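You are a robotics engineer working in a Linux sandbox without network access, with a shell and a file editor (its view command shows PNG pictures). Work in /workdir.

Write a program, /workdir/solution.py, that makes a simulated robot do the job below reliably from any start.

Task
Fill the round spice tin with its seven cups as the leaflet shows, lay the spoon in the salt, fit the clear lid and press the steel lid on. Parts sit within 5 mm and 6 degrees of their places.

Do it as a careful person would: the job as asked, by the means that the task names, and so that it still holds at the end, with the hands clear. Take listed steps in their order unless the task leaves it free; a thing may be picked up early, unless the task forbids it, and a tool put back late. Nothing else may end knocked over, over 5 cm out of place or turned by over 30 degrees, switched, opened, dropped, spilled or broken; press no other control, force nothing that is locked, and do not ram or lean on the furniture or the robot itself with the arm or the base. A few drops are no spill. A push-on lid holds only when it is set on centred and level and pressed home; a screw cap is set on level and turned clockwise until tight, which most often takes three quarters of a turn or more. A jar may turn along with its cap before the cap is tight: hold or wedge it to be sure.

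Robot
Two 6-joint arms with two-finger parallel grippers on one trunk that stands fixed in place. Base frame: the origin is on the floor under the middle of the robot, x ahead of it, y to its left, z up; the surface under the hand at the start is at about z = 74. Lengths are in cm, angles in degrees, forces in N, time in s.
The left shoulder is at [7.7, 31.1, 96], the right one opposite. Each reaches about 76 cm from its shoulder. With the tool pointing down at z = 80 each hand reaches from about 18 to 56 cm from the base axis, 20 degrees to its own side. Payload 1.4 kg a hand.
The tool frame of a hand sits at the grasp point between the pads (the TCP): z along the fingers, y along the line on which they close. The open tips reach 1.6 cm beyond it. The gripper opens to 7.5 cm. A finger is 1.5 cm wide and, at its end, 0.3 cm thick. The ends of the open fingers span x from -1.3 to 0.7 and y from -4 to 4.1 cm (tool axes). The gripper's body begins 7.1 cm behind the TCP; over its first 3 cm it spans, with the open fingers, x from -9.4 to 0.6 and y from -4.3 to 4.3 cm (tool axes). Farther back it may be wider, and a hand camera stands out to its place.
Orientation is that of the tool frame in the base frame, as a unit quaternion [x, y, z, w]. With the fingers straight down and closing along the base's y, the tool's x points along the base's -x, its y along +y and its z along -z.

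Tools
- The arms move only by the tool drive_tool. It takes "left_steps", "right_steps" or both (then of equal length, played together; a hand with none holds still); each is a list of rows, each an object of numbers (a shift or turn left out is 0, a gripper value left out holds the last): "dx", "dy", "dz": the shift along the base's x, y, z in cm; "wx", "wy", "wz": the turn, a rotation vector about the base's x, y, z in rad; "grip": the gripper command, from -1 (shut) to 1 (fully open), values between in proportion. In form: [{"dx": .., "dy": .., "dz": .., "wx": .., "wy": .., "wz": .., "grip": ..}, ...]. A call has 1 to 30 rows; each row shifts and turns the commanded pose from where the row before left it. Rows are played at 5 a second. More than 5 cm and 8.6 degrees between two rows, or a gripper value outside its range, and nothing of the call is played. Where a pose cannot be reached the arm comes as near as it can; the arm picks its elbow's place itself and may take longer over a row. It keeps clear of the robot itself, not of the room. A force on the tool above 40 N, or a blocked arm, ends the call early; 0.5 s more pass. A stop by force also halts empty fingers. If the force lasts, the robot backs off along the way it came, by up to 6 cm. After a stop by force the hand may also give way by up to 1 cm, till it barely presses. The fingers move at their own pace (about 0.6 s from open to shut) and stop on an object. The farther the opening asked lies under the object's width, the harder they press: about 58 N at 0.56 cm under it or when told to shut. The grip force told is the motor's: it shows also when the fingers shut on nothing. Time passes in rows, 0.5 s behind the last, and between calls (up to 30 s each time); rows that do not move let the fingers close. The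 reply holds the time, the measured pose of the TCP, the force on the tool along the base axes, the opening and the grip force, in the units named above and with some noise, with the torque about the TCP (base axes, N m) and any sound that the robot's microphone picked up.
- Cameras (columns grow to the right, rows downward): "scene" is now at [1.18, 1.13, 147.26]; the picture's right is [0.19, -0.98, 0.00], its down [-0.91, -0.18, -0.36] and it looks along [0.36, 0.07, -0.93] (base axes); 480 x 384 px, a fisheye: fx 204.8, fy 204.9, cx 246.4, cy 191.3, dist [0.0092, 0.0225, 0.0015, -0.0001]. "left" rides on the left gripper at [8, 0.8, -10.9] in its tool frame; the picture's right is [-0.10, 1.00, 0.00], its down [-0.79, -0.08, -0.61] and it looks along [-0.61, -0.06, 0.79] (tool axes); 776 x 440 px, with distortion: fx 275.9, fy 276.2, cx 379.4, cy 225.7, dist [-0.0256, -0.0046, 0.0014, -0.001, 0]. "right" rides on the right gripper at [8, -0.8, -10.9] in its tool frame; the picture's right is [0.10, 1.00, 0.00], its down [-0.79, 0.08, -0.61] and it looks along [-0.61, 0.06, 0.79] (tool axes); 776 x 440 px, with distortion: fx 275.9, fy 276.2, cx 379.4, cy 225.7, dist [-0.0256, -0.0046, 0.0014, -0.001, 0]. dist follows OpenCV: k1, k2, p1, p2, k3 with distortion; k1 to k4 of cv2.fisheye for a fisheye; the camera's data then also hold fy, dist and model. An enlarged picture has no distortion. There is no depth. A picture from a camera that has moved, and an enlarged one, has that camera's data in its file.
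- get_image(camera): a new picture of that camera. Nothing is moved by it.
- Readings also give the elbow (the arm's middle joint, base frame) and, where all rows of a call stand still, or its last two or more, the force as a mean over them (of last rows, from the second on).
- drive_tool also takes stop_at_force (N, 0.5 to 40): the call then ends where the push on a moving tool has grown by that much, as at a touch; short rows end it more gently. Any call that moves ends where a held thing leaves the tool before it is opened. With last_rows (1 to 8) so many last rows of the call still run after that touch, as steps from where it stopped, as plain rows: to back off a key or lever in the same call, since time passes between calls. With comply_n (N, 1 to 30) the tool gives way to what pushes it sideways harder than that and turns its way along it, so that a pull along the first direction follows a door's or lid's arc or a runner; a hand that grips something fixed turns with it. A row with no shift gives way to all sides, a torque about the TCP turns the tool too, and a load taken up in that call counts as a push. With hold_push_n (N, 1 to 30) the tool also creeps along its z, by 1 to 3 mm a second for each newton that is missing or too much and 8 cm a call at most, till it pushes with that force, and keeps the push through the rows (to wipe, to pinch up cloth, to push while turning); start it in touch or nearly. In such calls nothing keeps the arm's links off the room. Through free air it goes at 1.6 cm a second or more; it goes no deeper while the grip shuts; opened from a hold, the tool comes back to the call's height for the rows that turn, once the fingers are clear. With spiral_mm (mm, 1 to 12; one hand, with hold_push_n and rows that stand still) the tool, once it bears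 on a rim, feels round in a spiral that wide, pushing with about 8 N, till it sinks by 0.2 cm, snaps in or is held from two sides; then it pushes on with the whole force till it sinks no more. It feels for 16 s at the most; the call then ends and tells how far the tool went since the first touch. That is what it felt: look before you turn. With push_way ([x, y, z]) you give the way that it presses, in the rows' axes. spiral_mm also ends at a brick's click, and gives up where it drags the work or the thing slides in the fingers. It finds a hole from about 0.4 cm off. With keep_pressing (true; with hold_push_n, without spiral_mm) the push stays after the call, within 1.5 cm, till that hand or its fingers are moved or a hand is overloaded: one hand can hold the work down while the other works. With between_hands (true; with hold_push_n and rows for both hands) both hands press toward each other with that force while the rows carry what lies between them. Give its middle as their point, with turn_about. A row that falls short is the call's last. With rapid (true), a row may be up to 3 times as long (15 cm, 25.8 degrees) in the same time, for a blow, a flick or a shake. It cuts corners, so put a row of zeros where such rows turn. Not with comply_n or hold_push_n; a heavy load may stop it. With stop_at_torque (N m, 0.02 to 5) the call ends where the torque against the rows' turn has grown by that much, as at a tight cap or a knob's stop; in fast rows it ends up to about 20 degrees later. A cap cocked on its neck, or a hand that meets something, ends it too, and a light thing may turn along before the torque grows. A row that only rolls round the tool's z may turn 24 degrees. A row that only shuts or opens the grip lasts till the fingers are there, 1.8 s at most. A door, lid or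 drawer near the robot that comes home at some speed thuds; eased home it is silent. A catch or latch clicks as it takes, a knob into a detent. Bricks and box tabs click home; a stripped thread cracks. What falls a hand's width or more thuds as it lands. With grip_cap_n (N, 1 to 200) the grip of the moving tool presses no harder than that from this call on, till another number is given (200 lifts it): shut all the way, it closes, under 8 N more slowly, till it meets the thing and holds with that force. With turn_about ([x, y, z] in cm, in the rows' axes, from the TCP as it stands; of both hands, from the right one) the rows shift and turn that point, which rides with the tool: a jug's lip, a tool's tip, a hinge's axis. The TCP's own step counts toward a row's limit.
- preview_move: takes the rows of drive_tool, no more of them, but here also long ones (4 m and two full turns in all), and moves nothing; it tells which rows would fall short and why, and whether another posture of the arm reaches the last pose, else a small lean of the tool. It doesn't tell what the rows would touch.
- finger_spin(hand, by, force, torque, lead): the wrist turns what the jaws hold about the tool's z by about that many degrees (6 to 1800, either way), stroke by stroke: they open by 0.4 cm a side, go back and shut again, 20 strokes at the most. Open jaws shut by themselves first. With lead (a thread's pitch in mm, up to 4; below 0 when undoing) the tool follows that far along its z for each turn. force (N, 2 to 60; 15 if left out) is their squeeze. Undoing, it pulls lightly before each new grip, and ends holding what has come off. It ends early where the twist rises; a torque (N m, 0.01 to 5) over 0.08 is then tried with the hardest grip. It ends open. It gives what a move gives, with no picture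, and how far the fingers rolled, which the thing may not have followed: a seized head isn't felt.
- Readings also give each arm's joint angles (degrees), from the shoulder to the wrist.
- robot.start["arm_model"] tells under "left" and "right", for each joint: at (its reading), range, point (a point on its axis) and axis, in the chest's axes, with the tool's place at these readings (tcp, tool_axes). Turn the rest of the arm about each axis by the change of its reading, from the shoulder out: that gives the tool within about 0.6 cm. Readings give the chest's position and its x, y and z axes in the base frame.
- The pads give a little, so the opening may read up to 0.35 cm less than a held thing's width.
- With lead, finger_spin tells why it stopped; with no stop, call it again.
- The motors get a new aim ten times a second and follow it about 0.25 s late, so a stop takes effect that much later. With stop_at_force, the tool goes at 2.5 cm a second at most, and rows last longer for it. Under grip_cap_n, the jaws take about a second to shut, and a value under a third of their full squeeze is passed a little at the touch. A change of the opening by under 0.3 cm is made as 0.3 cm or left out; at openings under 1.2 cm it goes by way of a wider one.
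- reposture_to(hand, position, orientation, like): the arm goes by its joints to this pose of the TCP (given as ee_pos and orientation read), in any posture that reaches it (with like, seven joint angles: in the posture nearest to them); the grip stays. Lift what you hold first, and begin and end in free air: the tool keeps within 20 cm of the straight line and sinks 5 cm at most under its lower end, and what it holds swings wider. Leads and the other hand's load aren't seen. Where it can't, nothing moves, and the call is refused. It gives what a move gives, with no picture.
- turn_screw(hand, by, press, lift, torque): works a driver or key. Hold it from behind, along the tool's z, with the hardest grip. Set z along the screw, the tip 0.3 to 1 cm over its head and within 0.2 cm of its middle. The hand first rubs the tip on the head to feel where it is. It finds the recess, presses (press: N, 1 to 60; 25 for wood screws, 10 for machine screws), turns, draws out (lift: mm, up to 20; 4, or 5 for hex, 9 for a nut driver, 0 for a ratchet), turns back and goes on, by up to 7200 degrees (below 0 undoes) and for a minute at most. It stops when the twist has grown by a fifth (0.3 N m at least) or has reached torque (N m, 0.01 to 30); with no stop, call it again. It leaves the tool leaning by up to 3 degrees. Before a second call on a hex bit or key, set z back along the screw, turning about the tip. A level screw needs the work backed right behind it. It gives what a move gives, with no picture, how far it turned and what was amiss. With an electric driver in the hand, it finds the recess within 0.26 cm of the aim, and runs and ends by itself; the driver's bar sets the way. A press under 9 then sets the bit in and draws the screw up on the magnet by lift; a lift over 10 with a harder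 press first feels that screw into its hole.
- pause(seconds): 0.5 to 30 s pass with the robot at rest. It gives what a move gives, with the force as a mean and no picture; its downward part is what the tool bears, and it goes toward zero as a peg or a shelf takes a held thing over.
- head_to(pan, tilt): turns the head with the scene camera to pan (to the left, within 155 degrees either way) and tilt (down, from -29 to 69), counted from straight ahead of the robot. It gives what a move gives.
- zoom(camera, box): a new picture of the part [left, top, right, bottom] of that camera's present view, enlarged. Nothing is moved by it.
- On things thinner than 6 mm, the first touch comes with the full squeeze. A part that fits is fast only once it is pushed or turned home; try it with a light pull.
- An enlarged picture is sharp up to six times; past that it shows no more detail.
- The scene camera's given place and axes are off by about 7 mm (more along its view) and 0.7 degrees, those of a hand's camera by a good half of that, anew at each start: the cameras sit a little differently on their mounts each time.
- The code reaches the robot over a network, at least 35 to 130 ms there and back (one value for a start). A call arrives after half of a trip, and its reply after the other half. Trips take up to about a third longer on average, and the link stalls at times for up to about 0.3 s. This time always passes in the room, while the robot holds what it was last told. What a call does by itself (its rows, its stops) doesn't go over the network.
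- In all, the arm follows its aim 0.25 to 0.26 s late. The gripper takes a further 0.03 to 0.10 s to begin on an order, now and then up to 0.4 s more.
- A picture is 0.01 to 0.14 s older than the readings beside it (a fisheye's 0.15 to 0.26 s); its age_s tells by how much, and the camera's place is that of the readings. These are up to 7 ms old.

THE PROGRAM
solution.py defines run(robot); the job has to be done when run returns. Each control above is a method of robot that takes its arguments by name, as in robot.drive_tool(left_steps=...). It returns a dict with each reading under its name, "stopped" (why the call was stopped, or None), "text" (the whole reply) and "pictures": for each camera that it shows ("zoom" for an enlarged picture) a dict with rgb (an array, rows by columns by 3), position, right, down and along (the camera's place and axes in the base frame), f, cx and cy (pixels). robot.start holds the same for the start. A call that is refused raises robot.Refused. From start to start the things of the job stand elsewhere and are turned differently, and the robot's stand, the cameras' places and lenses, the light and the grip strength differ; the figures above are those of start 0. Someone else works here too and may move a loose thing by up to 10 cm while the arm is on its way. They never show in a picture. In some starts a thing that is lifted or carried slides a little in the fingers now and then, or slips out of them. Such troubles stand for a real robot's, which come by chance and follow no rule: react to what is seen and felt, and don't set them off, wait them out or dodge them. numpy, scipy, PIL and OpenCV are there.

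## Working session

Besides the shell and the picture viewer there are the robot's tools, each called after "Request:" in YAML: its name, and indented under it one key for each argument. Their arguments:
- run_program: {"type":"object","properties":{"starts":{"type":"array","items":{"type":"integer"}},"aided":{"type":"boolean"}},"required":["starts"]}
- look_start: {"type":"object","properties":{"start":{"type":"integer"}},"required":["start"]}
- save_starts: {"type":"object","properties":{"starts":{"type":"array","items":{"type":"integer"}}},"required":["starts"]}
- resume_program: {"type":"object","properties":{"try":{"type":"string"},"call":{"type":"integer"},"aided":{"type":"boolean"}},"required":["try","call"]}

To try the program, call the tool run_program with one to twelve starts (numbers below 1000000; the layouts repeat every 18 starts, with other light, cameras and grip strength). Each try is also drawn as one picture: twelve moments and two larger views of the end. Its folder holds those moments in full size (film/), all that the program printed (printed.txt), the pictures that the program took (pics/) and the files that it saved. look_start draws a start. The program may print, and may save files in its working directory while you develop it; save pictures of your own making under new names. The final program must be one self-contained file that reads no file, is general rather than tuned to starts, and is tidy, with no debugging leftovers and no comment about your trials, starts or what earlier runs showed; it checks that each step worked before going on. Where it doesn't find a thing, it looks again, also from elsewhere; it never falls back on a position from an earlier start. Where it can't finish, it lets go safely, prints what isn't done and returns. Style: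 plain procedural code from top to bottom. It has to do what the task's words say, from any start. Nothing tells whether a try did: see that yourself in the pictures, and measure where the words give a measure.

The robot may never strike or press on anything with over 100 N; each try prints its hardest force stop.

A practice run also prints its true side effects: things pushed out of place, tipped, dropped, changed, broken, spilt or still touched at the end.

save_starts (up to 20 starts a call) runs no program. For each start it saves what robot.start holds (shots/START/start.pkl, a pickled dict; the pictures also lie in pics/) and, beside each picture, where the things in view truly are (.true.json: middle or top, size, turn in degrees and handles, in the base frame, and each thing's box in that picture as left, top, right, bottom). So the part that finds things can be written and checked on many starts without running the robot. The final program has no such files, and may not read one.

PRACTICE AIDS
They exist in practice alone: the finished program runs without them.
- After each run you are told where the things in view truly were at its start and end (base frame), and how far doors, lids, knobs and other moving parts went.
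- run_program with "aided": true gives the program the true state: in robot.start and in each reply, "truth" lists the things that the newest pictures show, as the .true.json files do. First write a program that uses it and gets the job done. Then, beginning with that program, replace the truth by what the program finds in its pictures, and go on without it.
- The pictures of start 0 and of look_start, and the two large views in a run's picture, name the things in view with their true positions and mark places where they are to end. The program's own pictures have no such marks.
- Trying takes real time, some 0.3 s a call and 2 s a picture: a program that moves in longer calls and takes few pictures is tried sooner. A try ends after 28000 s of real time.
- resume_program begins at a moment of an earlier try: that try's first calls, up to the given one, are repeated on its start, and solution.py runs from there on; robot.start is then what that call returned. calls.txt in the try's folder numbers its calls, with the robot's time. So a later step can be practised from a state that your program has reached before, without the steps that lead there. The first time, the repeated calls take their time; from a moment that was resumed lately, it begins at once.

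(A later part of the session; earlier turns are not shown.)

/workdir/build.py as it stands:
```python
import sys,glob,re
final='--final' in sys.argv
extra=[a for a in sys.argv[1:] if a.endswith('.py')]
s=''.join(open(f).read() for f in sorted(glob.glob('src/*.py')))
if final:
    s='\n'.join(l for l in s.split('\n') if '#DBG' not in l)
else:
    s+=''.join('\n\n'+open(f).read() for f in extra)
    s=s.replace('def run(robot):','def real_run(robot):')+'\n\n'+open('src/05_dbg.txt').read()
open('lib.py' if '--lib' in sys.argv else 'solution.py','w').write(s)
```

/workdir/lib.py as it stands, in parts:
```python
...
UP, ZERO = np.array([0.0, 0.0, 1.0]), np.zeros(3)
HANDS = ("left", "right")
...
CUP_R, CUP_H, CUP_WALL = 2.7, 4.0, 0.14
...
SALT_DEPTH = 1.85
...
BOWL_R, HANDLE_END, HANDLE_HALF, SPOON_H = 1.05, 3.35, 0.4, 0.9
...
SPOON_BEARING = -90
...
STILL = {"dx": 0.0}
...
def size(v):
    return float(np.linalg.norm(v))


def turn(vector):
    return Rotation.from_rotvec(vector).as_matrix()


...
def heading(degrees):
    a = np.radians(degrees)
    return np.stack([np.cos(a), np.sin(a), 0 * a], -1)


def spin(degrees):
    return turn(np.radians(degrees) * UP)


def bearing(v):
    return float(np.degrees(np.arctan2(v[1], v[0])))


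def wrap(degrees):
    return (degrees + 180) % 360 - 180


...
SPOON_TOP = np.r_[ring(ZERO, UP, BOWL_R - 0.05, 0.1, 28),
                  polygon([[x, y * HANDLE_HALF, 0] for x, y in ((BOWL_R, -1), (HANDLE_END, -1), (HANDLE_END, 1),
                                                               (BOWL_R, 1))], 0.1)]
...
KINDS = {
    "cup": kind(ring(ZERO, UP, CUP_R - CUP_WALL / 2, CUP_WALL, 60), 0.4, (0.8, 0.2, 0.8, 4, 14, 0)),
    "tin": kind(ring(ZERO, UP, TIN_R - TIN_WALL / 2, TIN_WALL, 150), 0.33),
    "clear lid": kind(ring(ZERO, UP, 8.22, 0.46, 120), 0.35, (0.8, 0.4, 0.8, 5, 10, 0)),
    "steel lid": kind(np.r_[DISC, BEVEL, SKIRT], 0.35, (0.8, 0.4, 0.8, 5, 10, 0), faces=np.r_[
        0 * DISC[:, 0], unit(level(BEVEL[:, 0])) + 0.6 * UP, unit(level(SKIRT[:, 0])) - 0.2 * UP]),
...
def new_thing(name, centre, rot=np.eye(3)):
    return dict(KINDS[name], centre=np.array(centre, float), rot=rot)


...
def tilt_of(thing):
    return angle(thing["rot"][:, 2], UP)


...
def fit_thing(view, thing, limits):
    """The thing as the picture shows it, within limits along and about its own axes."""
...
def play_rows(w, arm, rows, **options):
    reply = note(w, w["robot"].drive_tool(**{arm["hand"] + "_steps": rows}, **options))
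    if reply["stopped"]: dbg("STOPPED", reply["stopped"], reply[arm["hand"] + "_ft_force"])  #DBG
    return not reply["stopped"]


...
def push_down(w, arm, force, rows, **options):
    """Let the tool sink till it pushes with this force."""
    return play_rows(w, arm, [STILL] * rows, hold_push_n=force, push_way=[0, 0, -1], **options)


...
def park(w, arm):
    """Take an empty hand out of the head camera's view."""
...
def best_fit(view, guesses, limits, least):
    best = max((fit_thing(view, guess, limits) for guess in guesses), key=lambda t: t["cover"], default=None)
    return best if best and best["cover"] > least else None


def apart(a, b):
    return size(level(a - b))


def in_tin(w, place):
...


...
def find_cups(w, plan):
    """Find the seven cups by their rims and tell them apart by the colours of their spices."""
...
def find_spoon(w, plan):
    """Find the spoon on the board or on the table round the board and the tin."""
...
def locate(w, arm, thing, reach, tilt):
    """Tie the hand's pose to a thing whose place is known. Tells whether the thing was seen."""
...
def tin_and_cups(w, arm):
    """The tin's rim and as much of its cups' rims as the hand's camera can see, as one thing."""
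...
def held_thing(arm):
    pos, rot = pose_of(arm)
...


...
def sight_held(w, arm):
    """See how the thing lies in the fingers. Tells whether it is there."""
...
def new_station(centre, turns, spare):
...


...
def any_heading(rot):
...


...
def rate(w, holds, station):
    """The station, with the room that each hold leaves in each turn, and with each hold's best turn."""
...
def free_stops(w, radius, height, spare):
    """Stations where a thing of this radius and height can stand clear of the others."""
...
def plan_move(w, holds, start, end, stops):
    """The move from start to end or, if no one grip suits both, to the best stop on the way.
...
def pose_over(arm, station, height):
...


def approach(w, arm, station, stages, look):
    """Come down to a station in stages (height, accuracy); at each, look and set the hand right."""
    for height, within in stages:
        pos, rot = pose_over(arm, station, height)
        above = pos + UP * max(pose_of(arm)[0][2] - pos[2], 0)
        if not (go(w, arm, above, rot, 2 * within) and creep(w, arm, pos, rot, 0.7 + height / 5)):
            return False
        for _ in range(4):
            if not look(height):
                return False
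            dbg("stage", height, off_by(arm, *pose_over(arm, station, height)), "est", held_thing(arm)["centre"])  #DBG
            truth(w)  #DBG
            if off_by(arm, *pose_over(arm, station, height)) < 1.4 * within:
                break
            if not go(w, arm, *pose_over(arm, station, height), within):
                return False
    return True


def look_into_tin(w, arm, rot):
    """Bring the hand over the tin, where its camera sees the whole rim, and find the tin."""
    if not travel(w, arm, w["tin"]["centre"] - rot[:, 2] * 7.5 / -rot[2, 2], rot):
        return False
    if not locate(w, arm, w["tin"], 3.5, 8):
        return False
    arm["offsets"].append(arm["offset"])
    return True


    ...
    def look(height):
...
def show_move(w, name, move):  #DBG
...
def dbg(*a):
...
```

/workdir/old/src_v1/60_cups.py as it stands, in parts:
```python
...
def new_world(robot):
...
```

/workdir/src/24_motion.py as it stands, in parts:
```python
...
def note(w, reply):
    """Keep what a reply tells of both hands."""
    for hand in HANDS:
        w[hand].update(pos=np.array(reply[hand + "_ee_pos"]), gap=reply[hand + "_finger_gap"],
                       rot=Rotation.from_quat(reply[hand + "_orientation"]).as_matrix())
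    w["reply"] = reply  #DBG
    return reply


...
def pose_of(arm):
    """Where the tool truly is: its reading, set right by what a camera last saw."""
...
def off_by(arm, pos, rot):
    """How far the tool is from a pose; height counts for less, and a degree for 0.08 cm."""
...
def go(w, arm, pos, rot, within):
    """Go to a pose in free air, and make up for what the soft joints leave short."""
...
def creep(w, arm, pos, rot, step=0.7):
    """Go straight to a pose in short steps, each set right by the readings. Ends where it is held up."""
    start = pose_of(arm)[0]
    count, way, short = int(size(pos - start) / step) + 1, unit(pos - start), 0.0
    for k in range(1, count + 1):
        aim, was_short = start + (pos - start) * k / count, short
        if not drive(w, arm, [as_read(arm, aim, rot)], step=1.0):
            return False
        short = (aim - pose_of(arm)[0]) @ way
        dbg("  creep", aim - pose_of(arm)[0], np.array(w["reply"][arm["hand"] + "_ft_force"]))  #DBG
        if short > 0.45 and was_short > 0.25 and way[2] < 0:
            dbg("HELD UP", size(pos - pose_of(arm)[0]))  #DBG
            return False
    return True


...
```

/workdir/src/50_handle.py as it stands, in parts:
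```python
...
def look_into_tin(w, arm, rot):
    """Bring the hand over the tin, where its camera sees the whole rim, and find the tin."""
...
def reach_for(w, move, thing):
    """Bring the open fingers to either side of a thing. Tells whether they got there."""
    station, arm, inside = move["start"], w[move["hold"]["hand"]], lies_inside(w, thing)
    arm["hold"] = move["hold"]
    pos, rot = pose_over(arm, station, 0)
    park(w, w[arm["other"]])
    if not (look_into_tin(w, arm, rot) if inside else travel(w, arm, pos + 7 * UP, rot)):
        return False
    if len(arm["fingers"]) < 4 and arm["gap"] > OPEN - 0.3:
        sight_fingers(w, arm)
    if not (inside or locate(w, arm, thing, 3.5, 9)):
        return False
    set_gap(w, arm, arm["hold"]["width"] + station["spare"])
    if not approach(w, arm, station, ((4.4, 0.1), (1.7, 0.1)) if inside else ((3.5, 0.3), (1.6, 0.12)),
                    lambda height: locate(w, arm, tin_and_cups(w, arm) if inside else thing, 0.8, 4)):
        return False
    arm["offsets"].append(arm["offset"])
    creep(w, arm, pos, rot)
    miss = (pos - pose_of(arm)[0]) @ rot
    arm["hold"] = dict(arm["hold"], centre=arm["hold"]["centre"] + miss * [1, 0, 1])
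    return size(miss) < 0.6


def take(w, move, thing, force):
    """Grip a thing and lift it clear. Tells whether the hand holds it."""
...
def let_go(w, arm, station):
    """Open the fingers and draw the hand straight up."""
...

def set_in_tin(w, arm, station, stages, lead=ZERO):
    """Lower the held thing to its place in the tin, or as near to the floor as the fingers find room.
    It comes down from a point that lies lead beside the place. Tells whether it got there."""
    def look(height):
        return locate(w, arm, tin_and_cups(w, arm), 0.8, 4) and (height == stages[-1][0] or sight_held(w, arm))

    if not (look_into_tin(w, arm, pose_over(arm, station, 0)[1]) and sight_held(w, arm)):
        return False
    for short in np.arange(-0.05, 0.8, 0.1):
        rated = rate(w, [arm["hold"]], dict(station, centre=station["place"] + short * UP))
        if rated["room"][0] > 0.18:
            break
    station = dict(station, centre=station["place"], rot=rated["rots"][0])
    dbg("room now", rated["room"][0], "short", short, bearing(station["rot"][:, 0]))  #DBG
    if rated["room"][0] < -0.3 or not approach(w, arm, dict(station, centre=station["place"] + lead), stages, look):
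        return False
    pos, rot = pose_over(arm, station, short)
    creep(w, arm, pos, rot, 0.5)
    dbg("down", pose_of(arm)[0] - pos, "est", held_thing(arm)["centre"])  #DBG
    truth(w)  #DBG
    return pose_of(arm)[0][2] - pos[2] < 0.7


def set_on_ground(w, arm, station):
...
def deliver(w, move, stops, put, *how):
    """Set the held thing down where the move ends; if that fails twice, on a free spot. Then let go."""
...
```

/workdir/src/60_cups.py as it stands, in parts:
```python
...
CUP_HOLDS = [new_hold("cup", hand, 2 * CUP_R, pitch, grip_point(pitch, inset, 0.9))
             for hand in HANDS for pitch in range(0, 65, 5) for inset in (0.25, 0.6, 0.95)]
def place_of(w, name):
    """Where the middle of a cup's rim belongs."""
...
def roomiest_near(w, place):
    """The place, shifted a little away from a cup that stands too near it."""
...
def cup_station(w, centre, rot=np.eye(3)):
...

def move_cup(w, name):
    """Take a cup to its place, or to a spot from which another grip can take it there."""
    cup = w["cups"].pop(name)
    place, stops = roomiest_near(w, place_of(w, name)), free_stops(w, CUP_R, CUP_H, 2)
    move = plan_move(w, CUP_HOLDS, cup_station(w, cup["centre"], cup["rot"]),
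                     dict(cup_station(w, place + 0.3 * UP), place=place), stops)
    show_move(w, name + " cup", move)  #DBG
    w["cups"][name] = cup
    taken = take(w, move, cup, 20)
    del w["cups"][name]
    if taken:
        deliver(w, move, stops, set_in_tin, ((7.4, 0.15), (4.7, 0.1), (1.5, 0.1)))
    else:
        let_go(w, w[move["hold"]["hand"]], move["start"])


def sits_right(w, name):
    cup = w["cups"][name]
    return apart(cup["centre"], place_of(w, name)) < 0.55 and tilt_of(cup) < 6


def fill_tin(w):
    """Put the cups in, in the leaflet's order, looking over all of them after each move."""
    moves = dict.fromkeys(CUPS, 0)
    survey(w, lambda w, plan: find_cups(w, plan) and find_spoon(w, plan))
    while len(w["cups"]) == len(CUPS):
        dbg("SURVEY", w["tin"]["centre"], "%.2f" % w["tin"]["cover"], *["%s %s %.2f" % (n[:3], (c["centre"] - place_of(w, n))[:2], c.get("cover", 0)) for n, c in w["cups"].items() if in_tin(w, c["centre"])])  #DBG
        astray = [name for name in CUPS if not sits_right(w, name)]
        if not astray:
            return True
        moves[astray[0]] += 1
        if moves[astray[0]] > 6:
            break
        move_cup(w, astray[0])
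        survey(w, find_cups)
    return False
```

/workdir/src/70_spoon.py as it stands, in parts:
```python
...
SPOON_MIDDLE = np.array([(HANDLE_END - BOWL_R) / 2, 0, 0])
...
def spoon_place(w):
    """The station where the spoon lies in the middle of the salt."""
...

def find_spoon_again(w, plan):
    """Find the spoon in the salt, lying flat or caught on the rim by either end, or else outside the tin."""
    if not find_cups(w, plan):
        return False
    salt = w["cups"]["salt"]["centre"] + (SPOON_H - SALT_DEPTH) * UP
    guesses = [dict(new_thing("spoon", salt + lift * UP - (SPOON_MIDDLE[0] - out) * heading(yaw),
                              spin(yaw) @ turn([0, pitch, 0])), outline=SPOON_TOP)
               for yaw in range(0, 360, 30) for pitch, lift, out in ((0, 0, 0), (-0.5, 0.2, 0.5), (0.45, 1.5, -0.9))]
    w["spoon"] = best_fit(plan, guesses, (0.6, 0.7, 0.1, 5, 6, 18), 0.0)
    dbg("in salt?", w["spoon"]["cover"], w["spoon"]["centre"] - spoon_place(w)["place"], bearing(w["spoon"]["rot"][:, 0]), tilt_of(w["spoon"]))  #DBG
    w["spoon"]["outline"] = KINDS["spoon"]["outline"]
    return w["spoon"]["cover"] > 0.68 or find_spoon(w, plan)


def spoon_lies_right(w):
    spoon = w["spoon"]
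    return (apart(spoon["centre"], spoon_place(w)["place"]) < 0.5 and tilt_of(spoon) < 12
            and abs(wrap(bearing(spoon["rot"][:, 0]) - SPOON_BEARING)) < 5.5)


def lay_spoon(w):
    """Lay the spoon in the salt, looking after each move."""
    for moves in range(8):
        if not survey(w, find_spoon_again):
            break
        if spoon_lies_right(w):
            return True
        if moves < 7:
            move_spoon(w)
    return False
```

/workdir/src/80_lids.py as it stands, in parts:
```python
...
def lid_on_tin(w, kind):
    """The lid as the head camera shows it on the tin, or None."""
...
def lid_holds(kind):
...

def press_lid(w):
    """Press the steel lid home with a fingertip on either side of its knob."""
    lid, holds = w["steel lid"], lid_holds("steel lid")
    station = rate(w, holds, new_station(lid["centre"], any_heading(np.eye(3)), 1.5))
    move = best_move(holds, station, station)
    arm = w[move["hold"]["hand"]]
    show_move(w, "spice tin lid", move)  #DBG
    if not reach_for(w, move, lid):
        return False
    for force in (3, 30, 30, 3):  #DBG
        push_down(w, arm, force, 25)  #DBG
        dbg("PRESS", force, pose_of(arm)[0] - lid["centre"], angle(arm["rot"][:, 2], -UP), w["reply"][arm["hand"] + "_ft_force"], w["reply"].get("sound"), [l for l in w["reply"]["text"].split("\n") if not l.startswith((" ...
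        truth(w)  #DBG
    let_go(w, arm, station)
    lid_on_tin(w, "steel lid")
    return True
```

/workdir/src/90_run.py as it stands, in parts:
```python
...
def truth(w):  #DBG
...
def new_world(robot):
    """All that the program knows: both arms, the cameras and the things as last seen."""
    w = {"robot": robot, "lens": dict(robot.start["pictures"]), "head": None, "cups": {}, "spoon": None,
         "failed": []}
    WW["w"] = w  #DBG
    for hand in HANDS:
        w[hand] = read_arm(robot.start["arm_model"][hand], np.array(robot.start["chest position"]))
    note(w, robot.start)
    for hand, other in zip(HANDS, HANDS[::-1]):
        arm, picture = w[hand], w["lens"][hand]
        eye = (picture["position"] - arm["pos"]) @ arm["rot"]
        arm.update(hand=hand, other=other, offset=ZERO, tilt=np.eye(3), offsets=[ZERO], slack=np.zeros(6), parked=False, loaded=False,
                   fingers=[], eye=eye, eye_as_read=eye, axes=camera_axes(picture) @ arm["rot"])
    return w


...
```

```bash
cd /workdir && grep -E "====|SURVEY \[" runs/018_start18/log.txt | sed -E 's/ +/ /g' | cut -c1-200 | sed -n '6,22p'; grep -vE " go |gap " runs/018_start18/log.txt | awk '/==== salt/{n++} n==3' | sed -E 's/ +/ /g' | cut -c1-150 | head -64
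```

```text
 149.2 v22 ==== fennel cup right pitch 30 yaw 0 w 5.4 [-0.35 0. 0.82] room 0.60 [48.04 6.36 78.8 ] 40 -> [39.53 -8.3 78.6 ] 115 TIN
 235.4 v42 SURVEY [ 42.4 -13.26 80.8 ] 0.80 sal [ 0.2 -0.19] 0.62 fen [-0.36 -0.11] 0.62
 235.4 v42 ==== chilli cup left pitch 20 yaw 0 w 5.4 [-0.21 0. 0.75] room 0.60 [58.57 25.07 78. ] -5 -> [43.53 5.96 78.8 ] -30 STOP
 296.6 v48 SURVEY [ 42.4 -13.26 80.8 ] 0.80 sal [ 0.2 -0.19] 0.62 fen [-0.36 -0.13] 0.63
 296.6 v48 ==== chilli cup right pitch 35 yaw 0 w 5.4 [-0.07 0. 0.86] room 0.58 [43.65 5.8 78.8 ] 45 -> [45.26 -8.3 78.6 ] 50 TIN
 372.3 v63 SURVEY [ 42.34 -13.22 80.8 ] 0.83 sal [ 0.18 -0.19] 0.63 fen [-0.34 -0.14] 0.72 chi [-0.06 -0.04] 0.66
 372.3 v63 ==== turmeric cup right pitch 40 yaw 0 w 5.4 [-0.13 0. 0.91] room 0.49 [36.79 15.28 78.8 ] 55 -> [ 48.15 -13.22 78.6 ] -15 TIN
 451.0 v80 SURVEY [ 42.32 -13.23 80.8 ] 0.85 sal [ 0.18 -0.19] 0.66 fen [-0.35 -0.13] 0.70 chi [-0.05 -0.04] 0.93 tur [ 0.11 -0.04] 0.84
 451.0 v80 ==== cumin cup left pitch 45 yaw 0 w 5.4 [-0.19 0. 0.96] room 0.42 [50.02 16.6 78.8 ] -15 -> [ 45.23 -18.31 78.6 ] -75 TIN
 528.8 v96 SURVEY [ 42.35 -13.25 80.8 ] 0.84 sal [ 0.2 -0.18] 0.62 fen [-0.34 -0.12] 0.71 chi [-0.03 -0.03] 0.93 tur [ 0.09 -0.03] 0.93 cum [-0.04 -0.14] 1.00
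 528.8 v96 ==== coriander cup left pitch 15 yaw 0 w 5.4 [0.22 0. 0.73] room 0.60 [48.91 26.76 78.8 ] -5 -> [ 25.63 -15.45 78. ] -65 STOP
 596.0 v103 SURVEY [ 42.34 -13.23 80.8 ] 0.84 sal [ 0.18 -0.19] 0.64 fen [-0.33 -0.14] 0.70 chi [-0.03 -0.04] 0.94 tur [ 0.1 -0.04] 0.92 cum [-0.04 -0.15] 1.00
 596.0 v103 ==== coriander cup right pitch 5 yaw 0 w 5.4 [-0.33 0. 0.7 ] room 0.30 [ 25.99 -15.06 78. ] 35 -> [ 39.48 -18.2 78.6 ] 55 TIN
 673.5 v120 SURVEY [ 42.35 -13.25 80.8 ] 0.88 sal [ 0.2 -0.16] 0.62 fen [-0.34 -0.13] 0.70 chi [-0.04 -0.03] 0.94 tur [ 0.1 -0.02] 0.92 cum [-0.04 -0.13] 1.00 cor [0.06 0.15] 0.95
 673.5 v120 ==== mustard cup left pitch 20 yaw 0 w 5.4 [-0.21 0. 0.75] room 0.08 [26.66 31.6 78.4 ] 100 -> [ 36.5 -13.35 78.6 ] -85 TIN
 769.3 v141 SURVEY [ 38.57 -12.68 80.8 ] 0.88 sal [ 0.56 -0.19] 0.62 fen [-0.44 -0.21] 0.75 chi [-0.16 0.08] 0.93 tur [0.13 0.16] 0.86 cum [ 0.18 -0.02] 0.91 cor [ 0.43 -0.29] 0.97 mus [ 0.77 -0.44] 0
 769.3 v141 ==== salt cup left pitch 40 yaw 0 w 5.4 [-0.13 0. 0.91] room 0.04 [ 39.14 -12.88 78.3 ] -148 -> [ 38.77 -12.64 78.6 ] 5 TIN
 769.3 v141 ==== salt cup left pitch 40 yaw 0 w 5.4 [-0.13 0. 0.91] room 0.04 [ 39.14 -12.88 78.3 ] -148 -> [ 38.77 -12.64 78.6 ] 5 TIN
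 782.7 v142 fix [-0.18 0.36 -0.35] [2.22 0.17 0. ] cover 0.86
 788.7 v142 creep [-0. 0.01 0.04] [-0.8 1.2 1.1]
 789.9 v142 creep [-0.07 0.01 -0.01] [ 7.4 -6.5 0.3]
 791.1 v142 creep [ 0.11 -0.04 0.19] [ 0.2 -0.8 0.2]
 791.1 v143 fix [-0.01 -0.06 -0.11] [ 0.11 0.04 -1.35] cover 0.69
 791.1 v143 stage 4.40 0.21 est [ 39. -12.95 82.36]
 791.1 v143 truth [ 39.07 -12.88 78.3 ] 0 160.00 tin [39.8, -11.5, 77.4]
 794.5 v144 fix [ 0.14 0.13 -0.04] [ 0.01 -0.04 0.28] cover 0.68
 794.5 v144 stage 4.40 0.17 est [ 39.29 -12.79 82.74]
 794.5 v144 truth [ 39.07 -12.88 78.3 ] 0 160.00 tin [39.8, -11.5, 77.4]
 795.8 v145 fix [ 0.04 -0.01 0. ] [ 0.04 0.02 -0.11] cover 0.69
 795.8 v145 stage 4.40 0.10 est [ 39.23 -12.89 82.78]
 795.8 v145 truth [ 39.07 -12.88 78.3 ] 0 160.00 tin [39.8, -11.5, 77.4]
 797.1 v145 creep [ 0.18 -0.1 0.33] [ 2. -0.2 -1.3]
 798.1 v145 creep [-0.12 0.13 -0.41] [-1.8 1.8 0.7]
 799.2 v145 creep [-0.06 0.05 -0.34] [ 2.3 -2.3 3.9]
 799.2 v146 fix [-0.03 0.02 0.03] [-0.07 0.1 0.05] cover 0.65
 799.2 v146 stage 1.70 0.16 est [ 39.16 -12.95 80.36]
 799.2 v146 truth [ 39.07 -12.88 78.3 ] 0 160.00 tin [39.8, -11.5, 77.4]
 804.8 v147 fix [0.05 0.03 0.08] [-0. -0.06 0.06] cover 0.65
 804.8 v147 stage 1.70 0.19 est [ 39.18 -12.99 80.35]
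 804.8 v147 truth [ 39.07 -12.88 78.3 ] 0 160.00 tin [39.8, -11.5, 77.4]
 810.0 v148 fix [ 0. -0.03 0.07] [-0.23 0.1 -0.01] cover 0.64
 810.0 v148 stage 1.70 0.21 est [ 39.19 -13.02 80.35]
 810.0 v148 truth [ 39.07 -12.98 78.3 ] 0 160.00 tin [39.8, -11.5, 77.4]
 815.3 v149 fix [-0.04 -0.03 0.08] [-0.08 0.01 0.02] cover 0.65
 815.3 v149 stage 1.70 0.23 est [ 39.21 -13.05 80.37]
 815.3 v149 truth [ 39.07 -12.98 78.3 ] 0 160.00 tin [39.8, -11.5, 77.4]
 821.6 v149 creep [ 0.06 0.15 -0.58] [-1.7 2.4 15.7]
 822.8 v149 creep [-0.13 0.12 -1.17] [-0.9 2.3 19.4]
 822.8 v149 HELD UP 1.84
 822.8 v149 truth [ 39.17 -13.08 78.3 ] 0 160.00 tin [39.8, -11.5, 77.4]
 824.0 v149 creep [0. 0. 0.39] [-1.1 1.6 16. ]
 824.9 v149 creep [0. 0.01 0.79] [-1. 0.3 12.6]
 826.1 v149 creep [ 0.14 -0.87 1.49] [-2.8 2. 8.1]
 827.3 v149 creep [-0.05 -0.36 1.3 ] [-3.5 3. 4.8]
 828.7 v149 creep [ 0.42 -1.07 1.84] [-4.2 3.8 0.2]
 830.3 v149 creep [ 0.18 -0.25 1.1 ] [ 3.9 -2.6 -0.4]
 831.6 v149 creep [ 0.11 -0.01 0.09] [ 0.6 -0.2 -0.7]
 831.6 v149 truth [ 38.57 -12.98 78.3 ] 0 144.00 tin [39.8, -11.5, 77.4]
 843.6 v150 cups [0.11 0.16 0.08 0.16 0.14 0.12 0.04] [5 6 1 4 2 3 0] [0.59 0.77 0.9 0.94 0.97 0.99 0.87] [ 0.03 -0.16 0. ]
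 843.6 v150 SURVEY [ 38.6 -12.72 80.8 ] 0.89 sal [-0.03 -0.28] 0.59 fen [-0.55 -0.03] 0.77 chi [-0.11 0.35] 0.90 tur [0.13 0.18] 0.89 cum [ 0.17 -0.04
```

```bash
cd /workdir && grep -vE " go " runs/018_start18/log.txt | awk '/==== mustard/{n++} n==1' | awk '/room now/{f=1} f' | sed -E 's/ +/ /g' | cut -c1-130 | grep -vE "held" | tail -n +8 | head -44
```

```text
 717.1 v130 truth [ 36.55 -13.15 85.4 ] 0 -177.00 tin [43.5, -12.0, 77.4]
 720.7 v131 fix [-0.06 -0.09 0.03] [-0.13 0.02 -0.16] cover 0.77
 720.7 v132 stage 7.40 0.20 est [ 36.33 -13.46 85.66]
 720.7 v132 truth [ 36.35 -13.55 85.7 ] 0 -178.00 tin [43.5, -12.0, 77.4]
 722.5 v132 creep [-0.07 0.11 -0.35] [ 3.5 -4.5 -0.1]
 723.7 v132 creep [ 0.08 -0.08 0.26] [ 0.4 -1.1 0.3]
 723.7 v133 fix [-0.07 -0.07 0.02] [ 0.04 0.02 -0.09] cover 0.75
 723.7 v134 stage 4.70 0.20 est [ 36.33 -13.29 82.75]
 723.7 v134 truth [ 36.35 -13.35 82.8 ] 1 -177.00 tin [43.5, -12.0, 77.4]
 725.3 v135 fix [-0.05 0.02 -0.02] [ 0.05 -0.08 0.08] cover 0.76
 725.3 v136 stage 4.70 0.06 est [ 36.45 -13.33 82.93]
 725.3 v136 truth [ 36.45 -13.35 83. ] 0 -177.00 tin [43.5, -12.0, 77.4]
 727.1 v136 creep [-0.15 0.06 -0.11] [ 2.9 -5.1 -0.2]
 728.1 v136 creep [-0.28 0.11 -0.03] [ 1.7 -1.5 -0.5]
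 729.1 v136 creep [-0.17 0.23 -0.49] [0. 1. 0.5]
 730.3 v136 creep [-0.42 0.15 -0.25] [0.4 0.2 1.5]
 730.3 v137 fix [0.25 0.17 0.06] [ 0.03 -0.12 0.15] cover 0.69
 730.3 v137 stage 1.50 0.69 est [ 37.18 -13.35 80.08]
 730.3 v137 truth [ 37.25 -13.45 80.1 ] 1 -178.00 tin [43.5, -12.0, 77.4]
 735.6 v138 fix [ 0.71 -0.01 0.16] [-0.18 -0.27 -1.5 ] cover 0.67
 735.6 v138 stage 1.50 0.67 est [ 37.14 -13.46 80.05]
 735.6 v138 truth [ 37.25 -13.75 80.1 ] 1 -177.00 tin [43.0, -11.9, 77.4]
 739.9 v139 fix [ 0.79 -0.06 -0.01] [ 0.01 -0.13 -0.93] cover 0.66
 739.9 v139 stage 1.50 0.73 est [ 37.22 -13.41 79.68]
 739.9 v139 truth [ 37.35 -13.75 79.7 ] 4 -176.00 tin [42.2, -11.9, 77.4]
 741.2 v140 fix [ 0.74 -0.09 -0.05] [-0.03 -0.05 -0.33] cover 0.68
 741.2 v140 stage 1.50 0.73 est [ 37.22 -13.39 79.69]
 741.2 v140 truth [ 37.35 -13.75 79.7 ] 4 -175.00 tin [41.5, -11.8, 77.4]
 747.5 v140 creep [ 0.02 -0.01 -0.33] [ 1.8 -0.9 1. ]
 748.5 v140 creep [ 0.08 0.02 -0.64] [1.9 2.6 4.8]
 748.5 v140 HELD UP 0.65
 748.5 v140 down [-0.08 -0.02 0.64] est [ 36.42 -13.37 79.69]
 748.5 v140 truth [ 37.35 -13.75 79.7 ] 4 -174.00 tin [40.6, -11.7, 77.4]
 750.1 v140 gap 5.85 5.81 0.10 [2.1, 1.1, 4.1]
 750.1 v140 truth [ 37.45 -13.95 78.3 ] 0 -175.00 tin [40.5, -11.7, 77.4]
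 751.3 v140 creep [0.02 0. 0.41] [ 5.2 -2.4 1.4]
 752.3 v140 creep [ 0.55 -0.47 0.78] [ 0.2 1. -0.2]
 753.5 v140 creep [ 0.66 -0.58 0.72] [ 0.5 -0.1 -2.6]
 754.6 v140 creep [ 0.3 -0.21 0.1 ] [ 2.9 -2.4 -1.4]
 755.8 v140 creep [ 0.66 -0.12 -0.21] [ 7.3 -8. 0.1]
 757.0 v140 creep [0.35 0.06 0.04] [ 0.5 0.2 -0.6]
 757.0 v140 truth [ 37.35 -13.75 78.3 ] 0 -176.00 tin [39.8, -11.5, 77.4]
 769.3 v140 gap 7.50 7.51 0.10 [1.7, 0.1, -0.3]
 769.3 v141 cups [0.11 0.16 0.08 0.14 0.17 0.11 0.05] [5 6 1 2 4 3 0] [0.62 0.77 0.93 0.91 0.96 0.97 0.83] [ 0.03 -0.16 0. ]
```

```bash
cd /workdir && cp -r src old/src_v4 && python3 - <<'E'
import re
def sub(f,a,b):
    s=open(f).read(); assert s.count(a)==1,(f,a,s.count(a)); open(f,'w').write(s.replace(a,b))
sub('src/24_motion.py','''    w["reply"] = reply  #DBG
    return reply
''','''        w[hand]["push"] = reply[hand + "_ft_force"][2]
    w["snapped"] |= any("heard" in told and "snap" in told for told in reply.get("text", "").splitlines())
    w["reply"] = reply  #DBG
    for told in reply.get("text", "").splitlines():  #DBG
        if "heard" in told: dbg("HEARD", told)  #DBG
    return reply
''')
sub('src/24_motion.py','''    """Keep what a reply tells of both hands."""''','''    """Keep what a reply tells of both hands, and whether a snap was heard."""''')
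sub('src/24_motion.py','''        if short > 0.45 and was_short > 0.25 and way[2] < 0:''','''        if way[2] < 0 and was_short > 0.2 and short > max(0.45, was_short + 0.5 * size(pos - start) / count):''')
sub('src/90_run.py','''"failed": []}''','''"failed": [], "snapped": False}''')
s=open('src/40_plan.py').read()
i=s.index('def approach(')
s=s[:i]+'''def settle(w, arm, station, height, within, look):
    """Look and set the hand right till it is at this height over a station. Gives up where that does
    no good, as when the hand pushes the thing that it steers by."""
    for looks in range(4):
        if not look(height):
            return False
        off = off_by(arm, *pose_over(arm, station, height))
        dbg("stage", height, off, "est", held_thing(arm)["centre"])  #DBG
        truth(w)  #DBG
        if off < 1.4 * within:
            break
        if looks and off > 0.35 + 2 * within or not go(w, arm, *pose_over(arm, station, height), within):
            return False
    return True


def approach(w, arm, station, stages, look):
    """Come down to a station in stages (height, accuracy), settling at each."""
    for height, within in stages:
        pos, rot = pose_over(arm, station, height)
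        above = pos + UP * max(pose_of(arm)[0][2] - pos[2], 0)
        if not (go(w, arm, above, rot, 2 * within) and creep(w, arm, pos, rot, 0.7 + height / 5)
                and settle(w, arm, station, height, within, look)):
            return False
    return True
'''+s[s.index('\n\ndef look_into_tin'):] if 'def look_into_tin' in s else None
print(s is None)
E
grep -n "def approach" src/*.py; grep -n "def pose_over" src/*.py
```

```text
src/50_handle.py:9:def approach(w, arm, station, stages, look):
src/50_handle.py:5:def pose_over(arm, station, height):Traceback (most recent call last):
  File "<stdin>", line 17, in <module>
ValueError: substring not found
```

```bash
cd /workdir && cat > ed.py <<'E'
def sub(f,a,b):
    f='/workdir/src/'+f
    s=open(f).read(); assert s.count(a)==1,(f,a,s.count(a)); open(f,'w').write(s.replace(a,b))
def redo(f,name,new):
    """replace a whole top-level function"""
    f='/workdir/src/'+f
    s=open(f).read(); i=s.index('def '+name+'('); j=s.find('\n\n\n',i)
    open(f,'w').write(s[:i]+new.strip('\n')+(s[j:] if j>0 else '\n'))
E
python3 - <<'E'
from ed import *
redo('50_handle.py','approach','''
def settle(w, arm, station, height, within, look):
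    """Look and set the hand right till it is at this height over a station. Gives up where that does
    no good, as when the hand pushes the thing that it steers by."""
    for looks in range(4):
        if not look(height):
            return False
        off = off_by(arm, *pose_over(arm, station, height))
        dbg("stage", height, off, "est", held_thing(arm)["centre"])  #DBG
        truth(w)  #DBG
        if off < 1.4 * within:
            break
        if looks and off > 0.35 + 2 * within or not go(w, arm, *pose_over(arm, station, height), within):
            return False
    return True


def approach(w, arm, station, stages, look):
    """Come down to a station in stages (height, accuracy), settling at each."""
    for height, within in stages:
        pos, rot = pose_over(arm, station, height)
        above = pos + UP * max(pose_of(arm)[0][2] - pos[2], 0)
        if not (go(w, arm, above, rot, 2 * within) and creep(w, arm, pos, rot, 0.7 + height / 5)
                and settle(w, arm, station, height, within, look)):
            return False
    return True


def looks_down_on(arm, thing):
    """Whether the hand's camera is high enough not to see a thing's top edge-on."""
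    pos, rot = pose_of(arm)
    return (pos + rot @ arm["eye"])[2] > thing["centre"][2] + 2.5


def locate_nearby(w, arm, thing):
    """Tie the hand's pose anew to a thing that it has come close to, as long as the camera can."""
    return not looks_down_on(arm, thing) or locate(w, arm, thing, 0.8, 4)
''')
sub('50_handle.py','''lambda height: locate(w, arm, tin_and_cups(w, arm) if inside else thing, 0.8, 4)):''','''lambda height: locate_nearby(w, arm, tin_and_cups(w, arm) if inside else thing)):''')
redo('50_handle.py','set_in_tin','''
def set_in_tin(w, arm, station, stages, lead=ZERO):
    """Lower the held thing to just above its place in the tin, or as near as the fingers find room.
    It comes down from a point that lies lead beside the place. Tells whether it got there."""
    def look(height):
        return locate_nearby(w, arm, tin_and_cups(w, arm)) and (height < stages[-1][0] + 0.1 or sight_held(w, arm))

    if not (look_into_tin(w, arm, pose_over(arm, station, 0)[1]) and sight_held(w, arm)):
        return False
    short, rated = max(((short, rate(w, [arm["hold"]], dict(station, centre=station["place"] + short * UP)))
                        for short in np.arange(0.15, 1.4, 0.1)),
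                       key=lambda option: min(option[1]["room"][0], 0.25) - 0.1 * option[0])
    station = dict(station, centre=station["place"], rot=rated["rots"][0])
    dbg("room now", rated["room"][0], "short", short, bearing(station["rot"][:, 0]))  #DBG
    if rated["room"][0] < -0.3 or not approach(w, arm, dict(station, centre=station["place"] + lead), stages, look):
        return False
    pos, rot = pose_over(arm, station, short)
    if creep(w, arm, pos, rot, 0.5):
        settle(w, arm, station, short, 0.08, look)
    dbg("down", pose_of(arm)[0] - pos, "est", held_thing(arm)["centre"])  #DBG
    truth(w)  #DBG
    return pose_of(arm)[0][2] - pos[2] < 0.7
''')
redo('60_cups.py','move_cup','''
def move_cup(w, name):
    """Take a cup to its place, or to a spot from which another grip can take it there."""
    cup = w["cups"].pop(name)
    place, stops = roomiest_near(w, place_of(w, name)), free_stops(w, CUP_R, CUP_H, 2)
    end = dict(cup_station(w, place + 0.3 * UP), place=place)
    if rate(w, CUP_HOLDS, end)["room"].max() < 0.18:
        end["centre"] = place + 1.1 * UP
    move = plan_move(w, CUP_HOLDS, cup_station(w, cup["centre"], cup["rot"]), end, stops)
    show_move(w, name + " cup", move)  #DBG
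    w["cups"][name] = cup
    taken = take(w, move, cup, 20)
    del w["cups"][name]
    if taken:
        deliver(w, move, stops, set_in_tin, ((7.4, 0.15), (4.7, 0.1), (1.7, 0.1)))
    else:
        let_go(w, w[move["hold"]["hand"]], move["start"])
''')
redo('60_cups.py','sits_right','''
def sits_right(w, name, moves):
    """Whether a cup is in its place. While the tin is roomy, it is worth another move to get it closer."""
    cup, count = w["cups"][name], sum(in_tin(w, cup["centre"]) for cup in w["cups"].values())
    return tilt_of(cup) < 6 and apart(cup["centre"], place_of(w, name)) < (0.28 if count < 4 and moves < 4 else 0.5)
''')
sub('60_cups.py','not sits_right(w, name)]','not sits_right(w, name, moves[name])]')
redo('70_spoon.py','find_spoon_again','''
def find_spoon_again(w, plan):
    """Find the spoon at its place; else in the salt, maybe caught on the rim by either end; else outside."""
    if not find_cups(w, plan):
        return False
    place, salt = spoon_place(w), w["cups"]["salt"]["centre"] + (SPOON_H - SALT_DEPTH) * UP
    spoon = fit_thing(plan, dict(new_thing("spoon", place["place"], place["turns"][0]), outline=SPOON_TOP),
                      (0.6, 0.6, 0.1, 0, 0, 14))
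    dbg("flat?", spoon["cover"], spoon["centre"] - place["place"], bearing(spoon["rot"][:, 0]))  #DBG
    if spoon["cover"] < 0.6 or not spoon_lies_right(w, spoon):
        guesses = [dict(new_thing("spoon", salt + lift * UP - (SPOON_MIDDLE[0] - out) * heading(yaw),
                                  spin(yaw) @ turn([0, pitch, 0])), outline=SPOON_TOP)
                   for yaw in range(0, 360, 30) for pitch, lift, out in ((0, 0, 0), (-0.5, 0.2, 0.5), (0.45, 1.5, -0.9))]
        spoon = best_fit(plan, guesses, (0.6, 0.7, 0.1, 5, 6, 18), 0.68)
        dbg("in salt?", *([spoon["cover"], spoon["centre"] - place["place"], bearing(spoon["rot"][:, 0]), tilt_of(spoon)] if spoon else []))  #DBG
    w["spoon"] = spoon and dict(spoon, outline=KINDS["spoon"]["outline"])
    return bool(spoon) or find_spoon(w, plan)
''')
redo('70_spoon.py','spoon_lies_right','''
def spoon_lies_right(w, spoon):
    middle = spoon["centre"] + spoon["rot"] @ SPOON_MIDDLE
    return (apart(middle, w["cups"]["salt"]["centre"]) < 0.45 and tilt_of(spoon) < 12
            and abs(wrap(bearing(spoon["rot"][:, 0]) - SPOON_BEARING)) < 7)
''')
sub('70_spoon.py','if spoon_lies_right(w):','if spoon_lies_right(w, w["spoon"]):')
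redo('80_lids.py','press_lid','''
def press_lid(w):
    """Press the steel lid, with a fingertip on either side of its knob, till it snaps home."""
    lid, holds = w["steel lid"], lid_holds("steel lid")
    station = new_station(lid["centre"], any_heading(np.eye(3)), 1.5)
    for _ in range(4):
        move = plan_move(w, holds, station, station, [])
        arm = w[move["hold"]["hand"]]
        show_move(w, "spice tin lid", move)  #DBG
        w["failed"].append((move["hold"], lid["centre"]))
        if reach_for(w, move, lid):
            push_down(w, arm, 10, 15)
            dbg("PRESS", arm["push"], pose_of(arm)[0] - lid["centre"])  #DBG
            for _ in range(40):
                if w["snapped"] or arm["push"] > 36 or not play_rows(w, arm, [{"dz": -0.2}, STILL]):
                    break
                dbg("PRESS", arm["push"], pose_of(arm)[0] - lid["centre"], w["reply"][arm["hand"] + "_ft_force"])  #DBG
        truth(w)  #DBG
        let_go(w, arm, station)
        lid = lid_on_tin(w, "steel lid")
        if w["snapped"] or not lid:
            break
    return w["snapped"] and bool(lid)
''')
E
cat > x8.py <<'E'
def run(robot):
    w = new_world(robot)
    w["head"], w["head_error"] = (-3, 56), ZERO
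    for hand in HANDS:
        park(w, w[hand])
    w["tin"] = new_thing("tin", [38.29, -12.6, 80.8])
    w["board"] = new_thing("board", [45, 20, 74.8])
    w["steel lid"] = lid_on_tin(w, "steel lid")
    print(press_lid(w))
E
python3 build.py x8.py; grep -n "" runs/018_start18/calls.txt | sed -n '1462,1478p'; grep -vE " go |creep" runs/018_start18/log.txt | grep -B6 -A2 "ON TIN" | tail -24 | cut -c1-150
```

```text
1462:1462 1797.0 s drive_tool
1463:1463 1798.0 s drive_tool
1464:1464 1798.9 s drive_tool
1465:1465 1799.9 s drive_tool
1466:1466 1800.9 s drive_tool
1467:1467 1801.9 s drive_tool
1468:1468 1802.0 s zoom
1469:1469 1804.0 s drive_tool
1470:1470 1805.0 s drive_tool
1471:1471 1805.9 s drive_tool
1472:1472 1806.9 s drive_tool
1473:1473 1808.1 s drive_tool
1474:1474 1814.7 s drive_tool
1475:1475 1816.5 s drive_tool
1476:1476 1818.3 s drive_tool
1477:1477 1818.3 s zoom
1478:1478 1825.2 s drive_tool
1733.5 v275    truth [ 38.39 -12.4   78.65] 0 131.00 tin [39.5, -11.4, 77.4]
1743.8 v275 gap 7.50 7.48 0.00 [0.7, -0.4, 0.1]
1743.8 v276 ON TIN 0.85 [-0.02  0.17  0.13] 0.32 True
1743.8 v277 ==== spice tin lid right pitch 0 yaw 0 w 2.0 [0.   0.   2.25] room 0.60 [ 45.05 -34.4   75.67] -5 -> [ 38.34 -12.62  81.25] -60 TIN
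1752.6 v278    fix [-0.45 -0.44  0.27] [-4.17  1.67  0.02] cover 0.89
--
1801.9 v286 lid down [-0.02  0.08  0.03] [-0.11  0.01] [1.0, 1.0, 0.6]
1801.9 v286    truth [ 38.44 -12.62  81.25] 0 -160.00 tin [39.5, -11.4, 77.4]
1804.0 v286 gap 4.00 3.98 0.10 [1.1, 0.4, 0.8]
1804.0 v286    truth [ 38.34 -12.62  81.25] 0 -160.00 tin [39.5, -11.4, 77.4]
1808.1 v286    truth [ 38.34 -12.62  81.25] 0 -160.00 tin [39.5, -11.4, 77.4]
1818.3 v286 gap 7.50 7.48 0.00 [0.5, -1.7, 0.0]
1818.3 v287 ON TIN 0.93 [-0.09  0.04  0.15] 0.35 True
1818.3 v287 ==== spice tin lid right pitch 0 yaw 0 w 2.0 [0.   0.   2.25] room 0.60 [ 38.25 -12.59  81.4 ] 120 -> [ 38.25 -12.59  81.4 ] 120 TIN
1826.9 v288    fix [ 0.49 -0.3   0.61] [-5.2  -1.74  0.03] cover 0.95
--
1859.3 v290    truth [ 38.34 -12.62  81.25] 0 -160.00 tin [39.6, -11.4, 77.4]
1864.9 v290 PRESS 3 [ 0.03 -0.12  1.63] 3.89 [-2.7, 0.6, 6.0] None ["right joints allow a turn about the tool's z of: [210.0, -30.0]"]
1864.9 v290    truth [ 38.34 -12.62  81.25] 0 -160.00 tin [39.6, -11.4, 77.4]
1864.9 v290    truth [ 38.34 -12.62  81.25] 0 -160.00 tin [39.6, -11.4, 77.4]
1870.0 v290    truth [ 38.34 -12.62  81.25] 0 -160.00 tin [39.6, -11.4, 77.4]
1880.2 v290 gap 7.50 7.48 0.10 [1.4, -1.1, 0.3]
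1880.2 v291 ON TIN 0.94 [-0.01  0.01  0.13] 0.36 True
1880.2 v291 END mem 386 cpu 202.35
```

Request:
resume_program:
  try: "018_start18"
  call: 1477
  aided: true

```text
start 18: the program ran to its end; ended at 2053 s after 183 calls; force stops 0; side effects: none; picture: runs/020_start18/film.png
truly, at the start (base frame, cm): round spice tin middle [43.5, -12.0, 77.4], turned -90.0 degrees; salt cup middle [27.2, 22.9, 76.8], turned -97.0 degrees; turmeric cup middle [37.8, 16.3, 76.8], turned 177.0 degrees; chilli cup middle [59.4, 26.2, 76.0], turned -12.0 degrees; fennel cup middle [49.0, 7.5, 76.8], turned -90.0 degrees; mustard cup middle [27.6, 31.8, 76.5], turned 11.0 degrees; coriander cup middle [49.8, 27.8, 76.8], turned -106.0 degrees; cumin cup middle [51.0, 17.7, 76.8], turned 158.0 degrees; little spice spoon middle [27.7, 3.9, 75.2], turned 149.0 degrees; clear inner lid middle [34.7, -56.6, 75.5], turned 24.0 degrees; spice tin lid middle [46.3, -33.1, 76.1], turned 89.0 degrees; grey drying mat middle [41.5, -41.5, 74.2], turned -91.0 degrees; square beech board middle [40.0, 16.5, 74.4], turned -90.0 degrees; spice tin leaflet middle [72.5, -15.3, 87.3], turned -88.0 degrees
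truly, at the end (base frame, cm): round spice tin middle [43.9, -5.5, 77.4], turned -94.0 degrees; spice tin lid middle [44.0, -5.5, 81.5], turned -164.0 degrees; grey drying mat middle [41.5, -41.5, 74.2], turned -91.0 degrees
False
```

```bash
cd /workdir && grep -vE " go " runs/020_start18/log.txt | sed -E 's/ +/ /g' | cut -c1-130 | grep -vE "creep|gap" | head -70
```

```text
1825.9 v1 ON TIN 0.72 [ 0.32 -0.19 0.26] 0.97 True
1825.9 v1 ==== spice tin lid right pitch 0 yaw 0 w 2.0 [0. 0. 2.25] room 0.60 [ 38.61 -12.79 81.51] -65 -> [ 38.61 -12.79 81.51] -
1834.6 v2 fingers right [ 0.33 0.11 -0.1 ] [0.61]
1834.6 v3 fix [-1.18 -2.3 -0.05] [-5.15 -1.04 -0.04] cover 0.93
1843.7 v4 fix [ 0.12 -0.05 -0.15] [-0.01 -0.36 0. ] cover 0.92
1843.7 v4 stage 3.50 0.11 est [ 38.66 -12.84 84.83]
1843.7 v4 truth [ 38.29 -12.6 81.25] 0 -160.00 tin [39.5, -11.4, 77.4]
1845.9 v5 fix [ 0.1 -0.2 0.02] [ 0.02 0.13 -0. ] cover 0.89
1845.9 v5 stage 1.60 0.20 est [ 38.75 -12.93 83.07]
1845.9 v5 truth [ 38.29 -12.6 81.25] 0 -160.00 tin [39.5, -11.4, 77.4]
1847.1 v6 fix [ 0.04 -0. -0.06] [0.09 0.03 0. ] cover 0.90
1847.1 v6 stage 1.60 0.07 est [ 38.64 -12.74 83.04]
1847.1 v6 truth [ 38.29 -12.6 81.25] 0 -160.00 tin [39.5, -11.4, 77.4]
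1853.9 v6 PRESS 11.70 [-0.08 0.08 1.68]
1854.9 v6 PRESS 12.60 [-0.07 0.06 1.67] [2.4, -2.2, 12.6]
1855.9 v6 PRESS 13.70 [-0.08 0.08 1.66] [1.8, -1.7, 13.7]
1856.9 v6 PRESS 14.60 [-0.07 0.06 1.65] [1.3, -1.6, 14.6]
1857.9 v6 PRESS 14.30 [-0.07 0.07 1.64] [1.2, -2.0, 14.3]
1858.8 v6 PRESS 15.70 [-0.07 0.07 1.63] [1.5, -1.4, 15.7]
1859.8 v6 PRESS 16.90 [-0.05 0.03 1.62] [2.1, -1.9, 16.9]
1860.8 v6 PRESS 17.40 [-0.05 0.04 1.62] [2.5, -1.2, 17.4]
1861.8 v6 PRESS 19.70 [-0.05 0.04 1.6 ] [1.2, -2.4, 19.7]
1862.8 v6 PRESS 19.90 [-0.05 0.05 1.59] [0.8, -3.0, 19.9]
1863.8 v6 PRESS 19.70 [-0.05 0.05 1.57] [-0.7, -2.8, 19.7]
1864.8 v6 PRESS 21.90 [-0.05 0.06 1.57] [0.0, -3.8, 21.9]
1865.7 v6 PRESS 22.60 [-0.03 0.06 1.54] [-1.0, -3.5, 22.6]
1866.7 v6 PRESS 21.60 [-0.03 0.06 1.54] [-1.9, -3.2, 21.6]
1867.7 v6 PRESS 22.40 [-0.03 0.06 1.52] [-1.4, -4.5, 22.4]
1868.7 v6 PRESS 25.90 [-0.03 0.07 1.51] [-0.6, -3.5, 25.9]
1869.7 v6 PRESS 26.10 [-0.03 0.08 1.5 ] [-0.8, -3.0, 26.1]
1870.7 v6 PRESS 25.20 [-0.03 0.08 1.49] [-1.2, -3.7, 25.2]
1871.6 v6 PRESS 27.80 [-0.05 0.09 1.49] [-2.6, -4.0, 27.8]
1872.6 v6 PRESS 28.70 [-0.06 0.09 1.48] [-2.0, -4.5, 28.7]
1873.6 v6 PRESS 29.60 [-0.05 0.09 1.45] [-2.8, -6.9, 29.6]
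1874.6 v6 PRESS 29.50 [-0.08 0.07 1.33] [-2.2, -4.7, 29.5]
1875.5 v6 PRESS 31.00 [-0.1 0.08 1.22] [-3.0, -5.4, 31.0]
1876.5 v6 PRESS 31.50 [-0.14 0.07 1.11] [-1.4, -5.9, 31.5]
1877.5 v6 PRESS 31.70 [-0.14 0.08 1.08] [-2.2, -6.2, 31.7]
1878.5 v6 PRESS 33.00 [-0.14 0.08 1.07] [-3.4, -6.2, 33.0]
1879.5 v6 PRESS 33.40 [-0.15 0.08 1.07] [-4.7, -5.4, 33.4]
1880.5 v6 PRESS 34.20 [-0.17 0.08 1.05] [-3.5, -6.2, 34.2]
1881.4 v6 PRESS 35.70 [-0.15 0.08 1.05] [-4.9, -6.2, 35.7]
1882.4 v6 PRESS 35.80 [-0.18 0.08 1.02] [-4.3, -6.8, 35.8]
1883.4 v6 PRESS 36.80 [-0.21 0.07 0.94] [-5.3, -7.5, 36.8]
1883.4 v6 truth [ 38.39 -12.6 81.25] 0 -160.00 tin [39.5, -11.3, 77.4]
1883.4 v6 truth [ 38.39 -12.6 81.25] 0 -160.00 tin [39.5, -11.3, 77.4]
1889.0 v6 truth [ 38.29 -12.6 81.25] 0 -160.00 tin [39.6, -11.3, 77.4]
1899.5 v7 ON TIN 0.73 [ 0.3 -0.06 0.36] 0.88 True
1899.5 v7 ==== spice tin lid right pitch 15 yaw 0 w 2.0 [0.17 0. 2.23] room 0.60 [ 38.61 -12.79 81.51] 25 -> [ 38.61 -12.79 81.51]
1908.2 v8 fingers right [ 0.32 0.12 -0.1 ] [0.56]
1908.2 v9 fix [-0.05 -1.77 0.33] [-6.25 -1.92 -0.02] cover 0.97
1917.2 v10 fix [ 0.02 0. -0.15] [ 0.12 -0.08 0. ] cover 0.93
1917.2 v10 stage 3.50 0.16 est [ 38.63 -12.75 84.63]
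1917.2 v10 truth [ 38.39 -12.6 81.25] 0 -161.00 tin [39.5, -11.3, 77.4]
1919.6 v11 fix [ 0.03 -0.08 0.02] [-0.04 0.01 -0. ] cover 0.91
1919.6 v11 stage 1.60 0.08 est [ 38.65 -12.81 82.95]
1919.6 v11 truth [ 38.39 -12.6 81.25] 0 -161.00 tin [39.5, -11.3, 77.4]
1926.5 v11 PRESS 11.60 [-0.29 -0.39 1.8 ]
1927.4 v11 PRESS 13.10 [-0.29 -0.39 1.78] [-1.4, -1.0, 13.1]
1928.4 v11 PRESS 13.70 [-0.28 -0.39 1.77] [-1.7, -1.6, 13.7]
1929.4 v11 PRESS 15.50 [-0.28 -0.39 1.75] [-1.4, -0.6, 15.5]
1930.4 v11 PRESS 16.30 [-0.29 -0.39 1.74] [-1.8, -1.2, 16.3]
1931.4 v11 PRESS 17.30 [-0.29 -0.39 1.73] [-1.7, -0.5, 17.3]
1932.3 v11 PRESS 18.40 [-0.28 -0.39 1.71] [-1.8, -1.1, 18.4]
1933.3 v11 PRESS 19.90 [-0.28 -0.39 1.7 ] [-2.4, -0.7, 19.9]
1934.3 v11 PRESS 20.70 [-0.28 -0.4 1.68] [-3.9, -2.1, 20.7]
1935.3 v11 PRESS 22.40 [-0.27 -0.4 1.67] [-3.7, -1.4, 22.4]
1936.3 v11 PRESS 22.80 [-0.27 -0.4 1.65] [-3.2, -1.8, 22.8]
1937.3 v11 PRESS 24.20 [-0.27 -0.4 1.63] [-4.2, -1.9, 24.2]
1938.2 v11 PRESS 25.00 [-0.26 -0.39 1.63] [-4.7, -1.9, 25.0]
```

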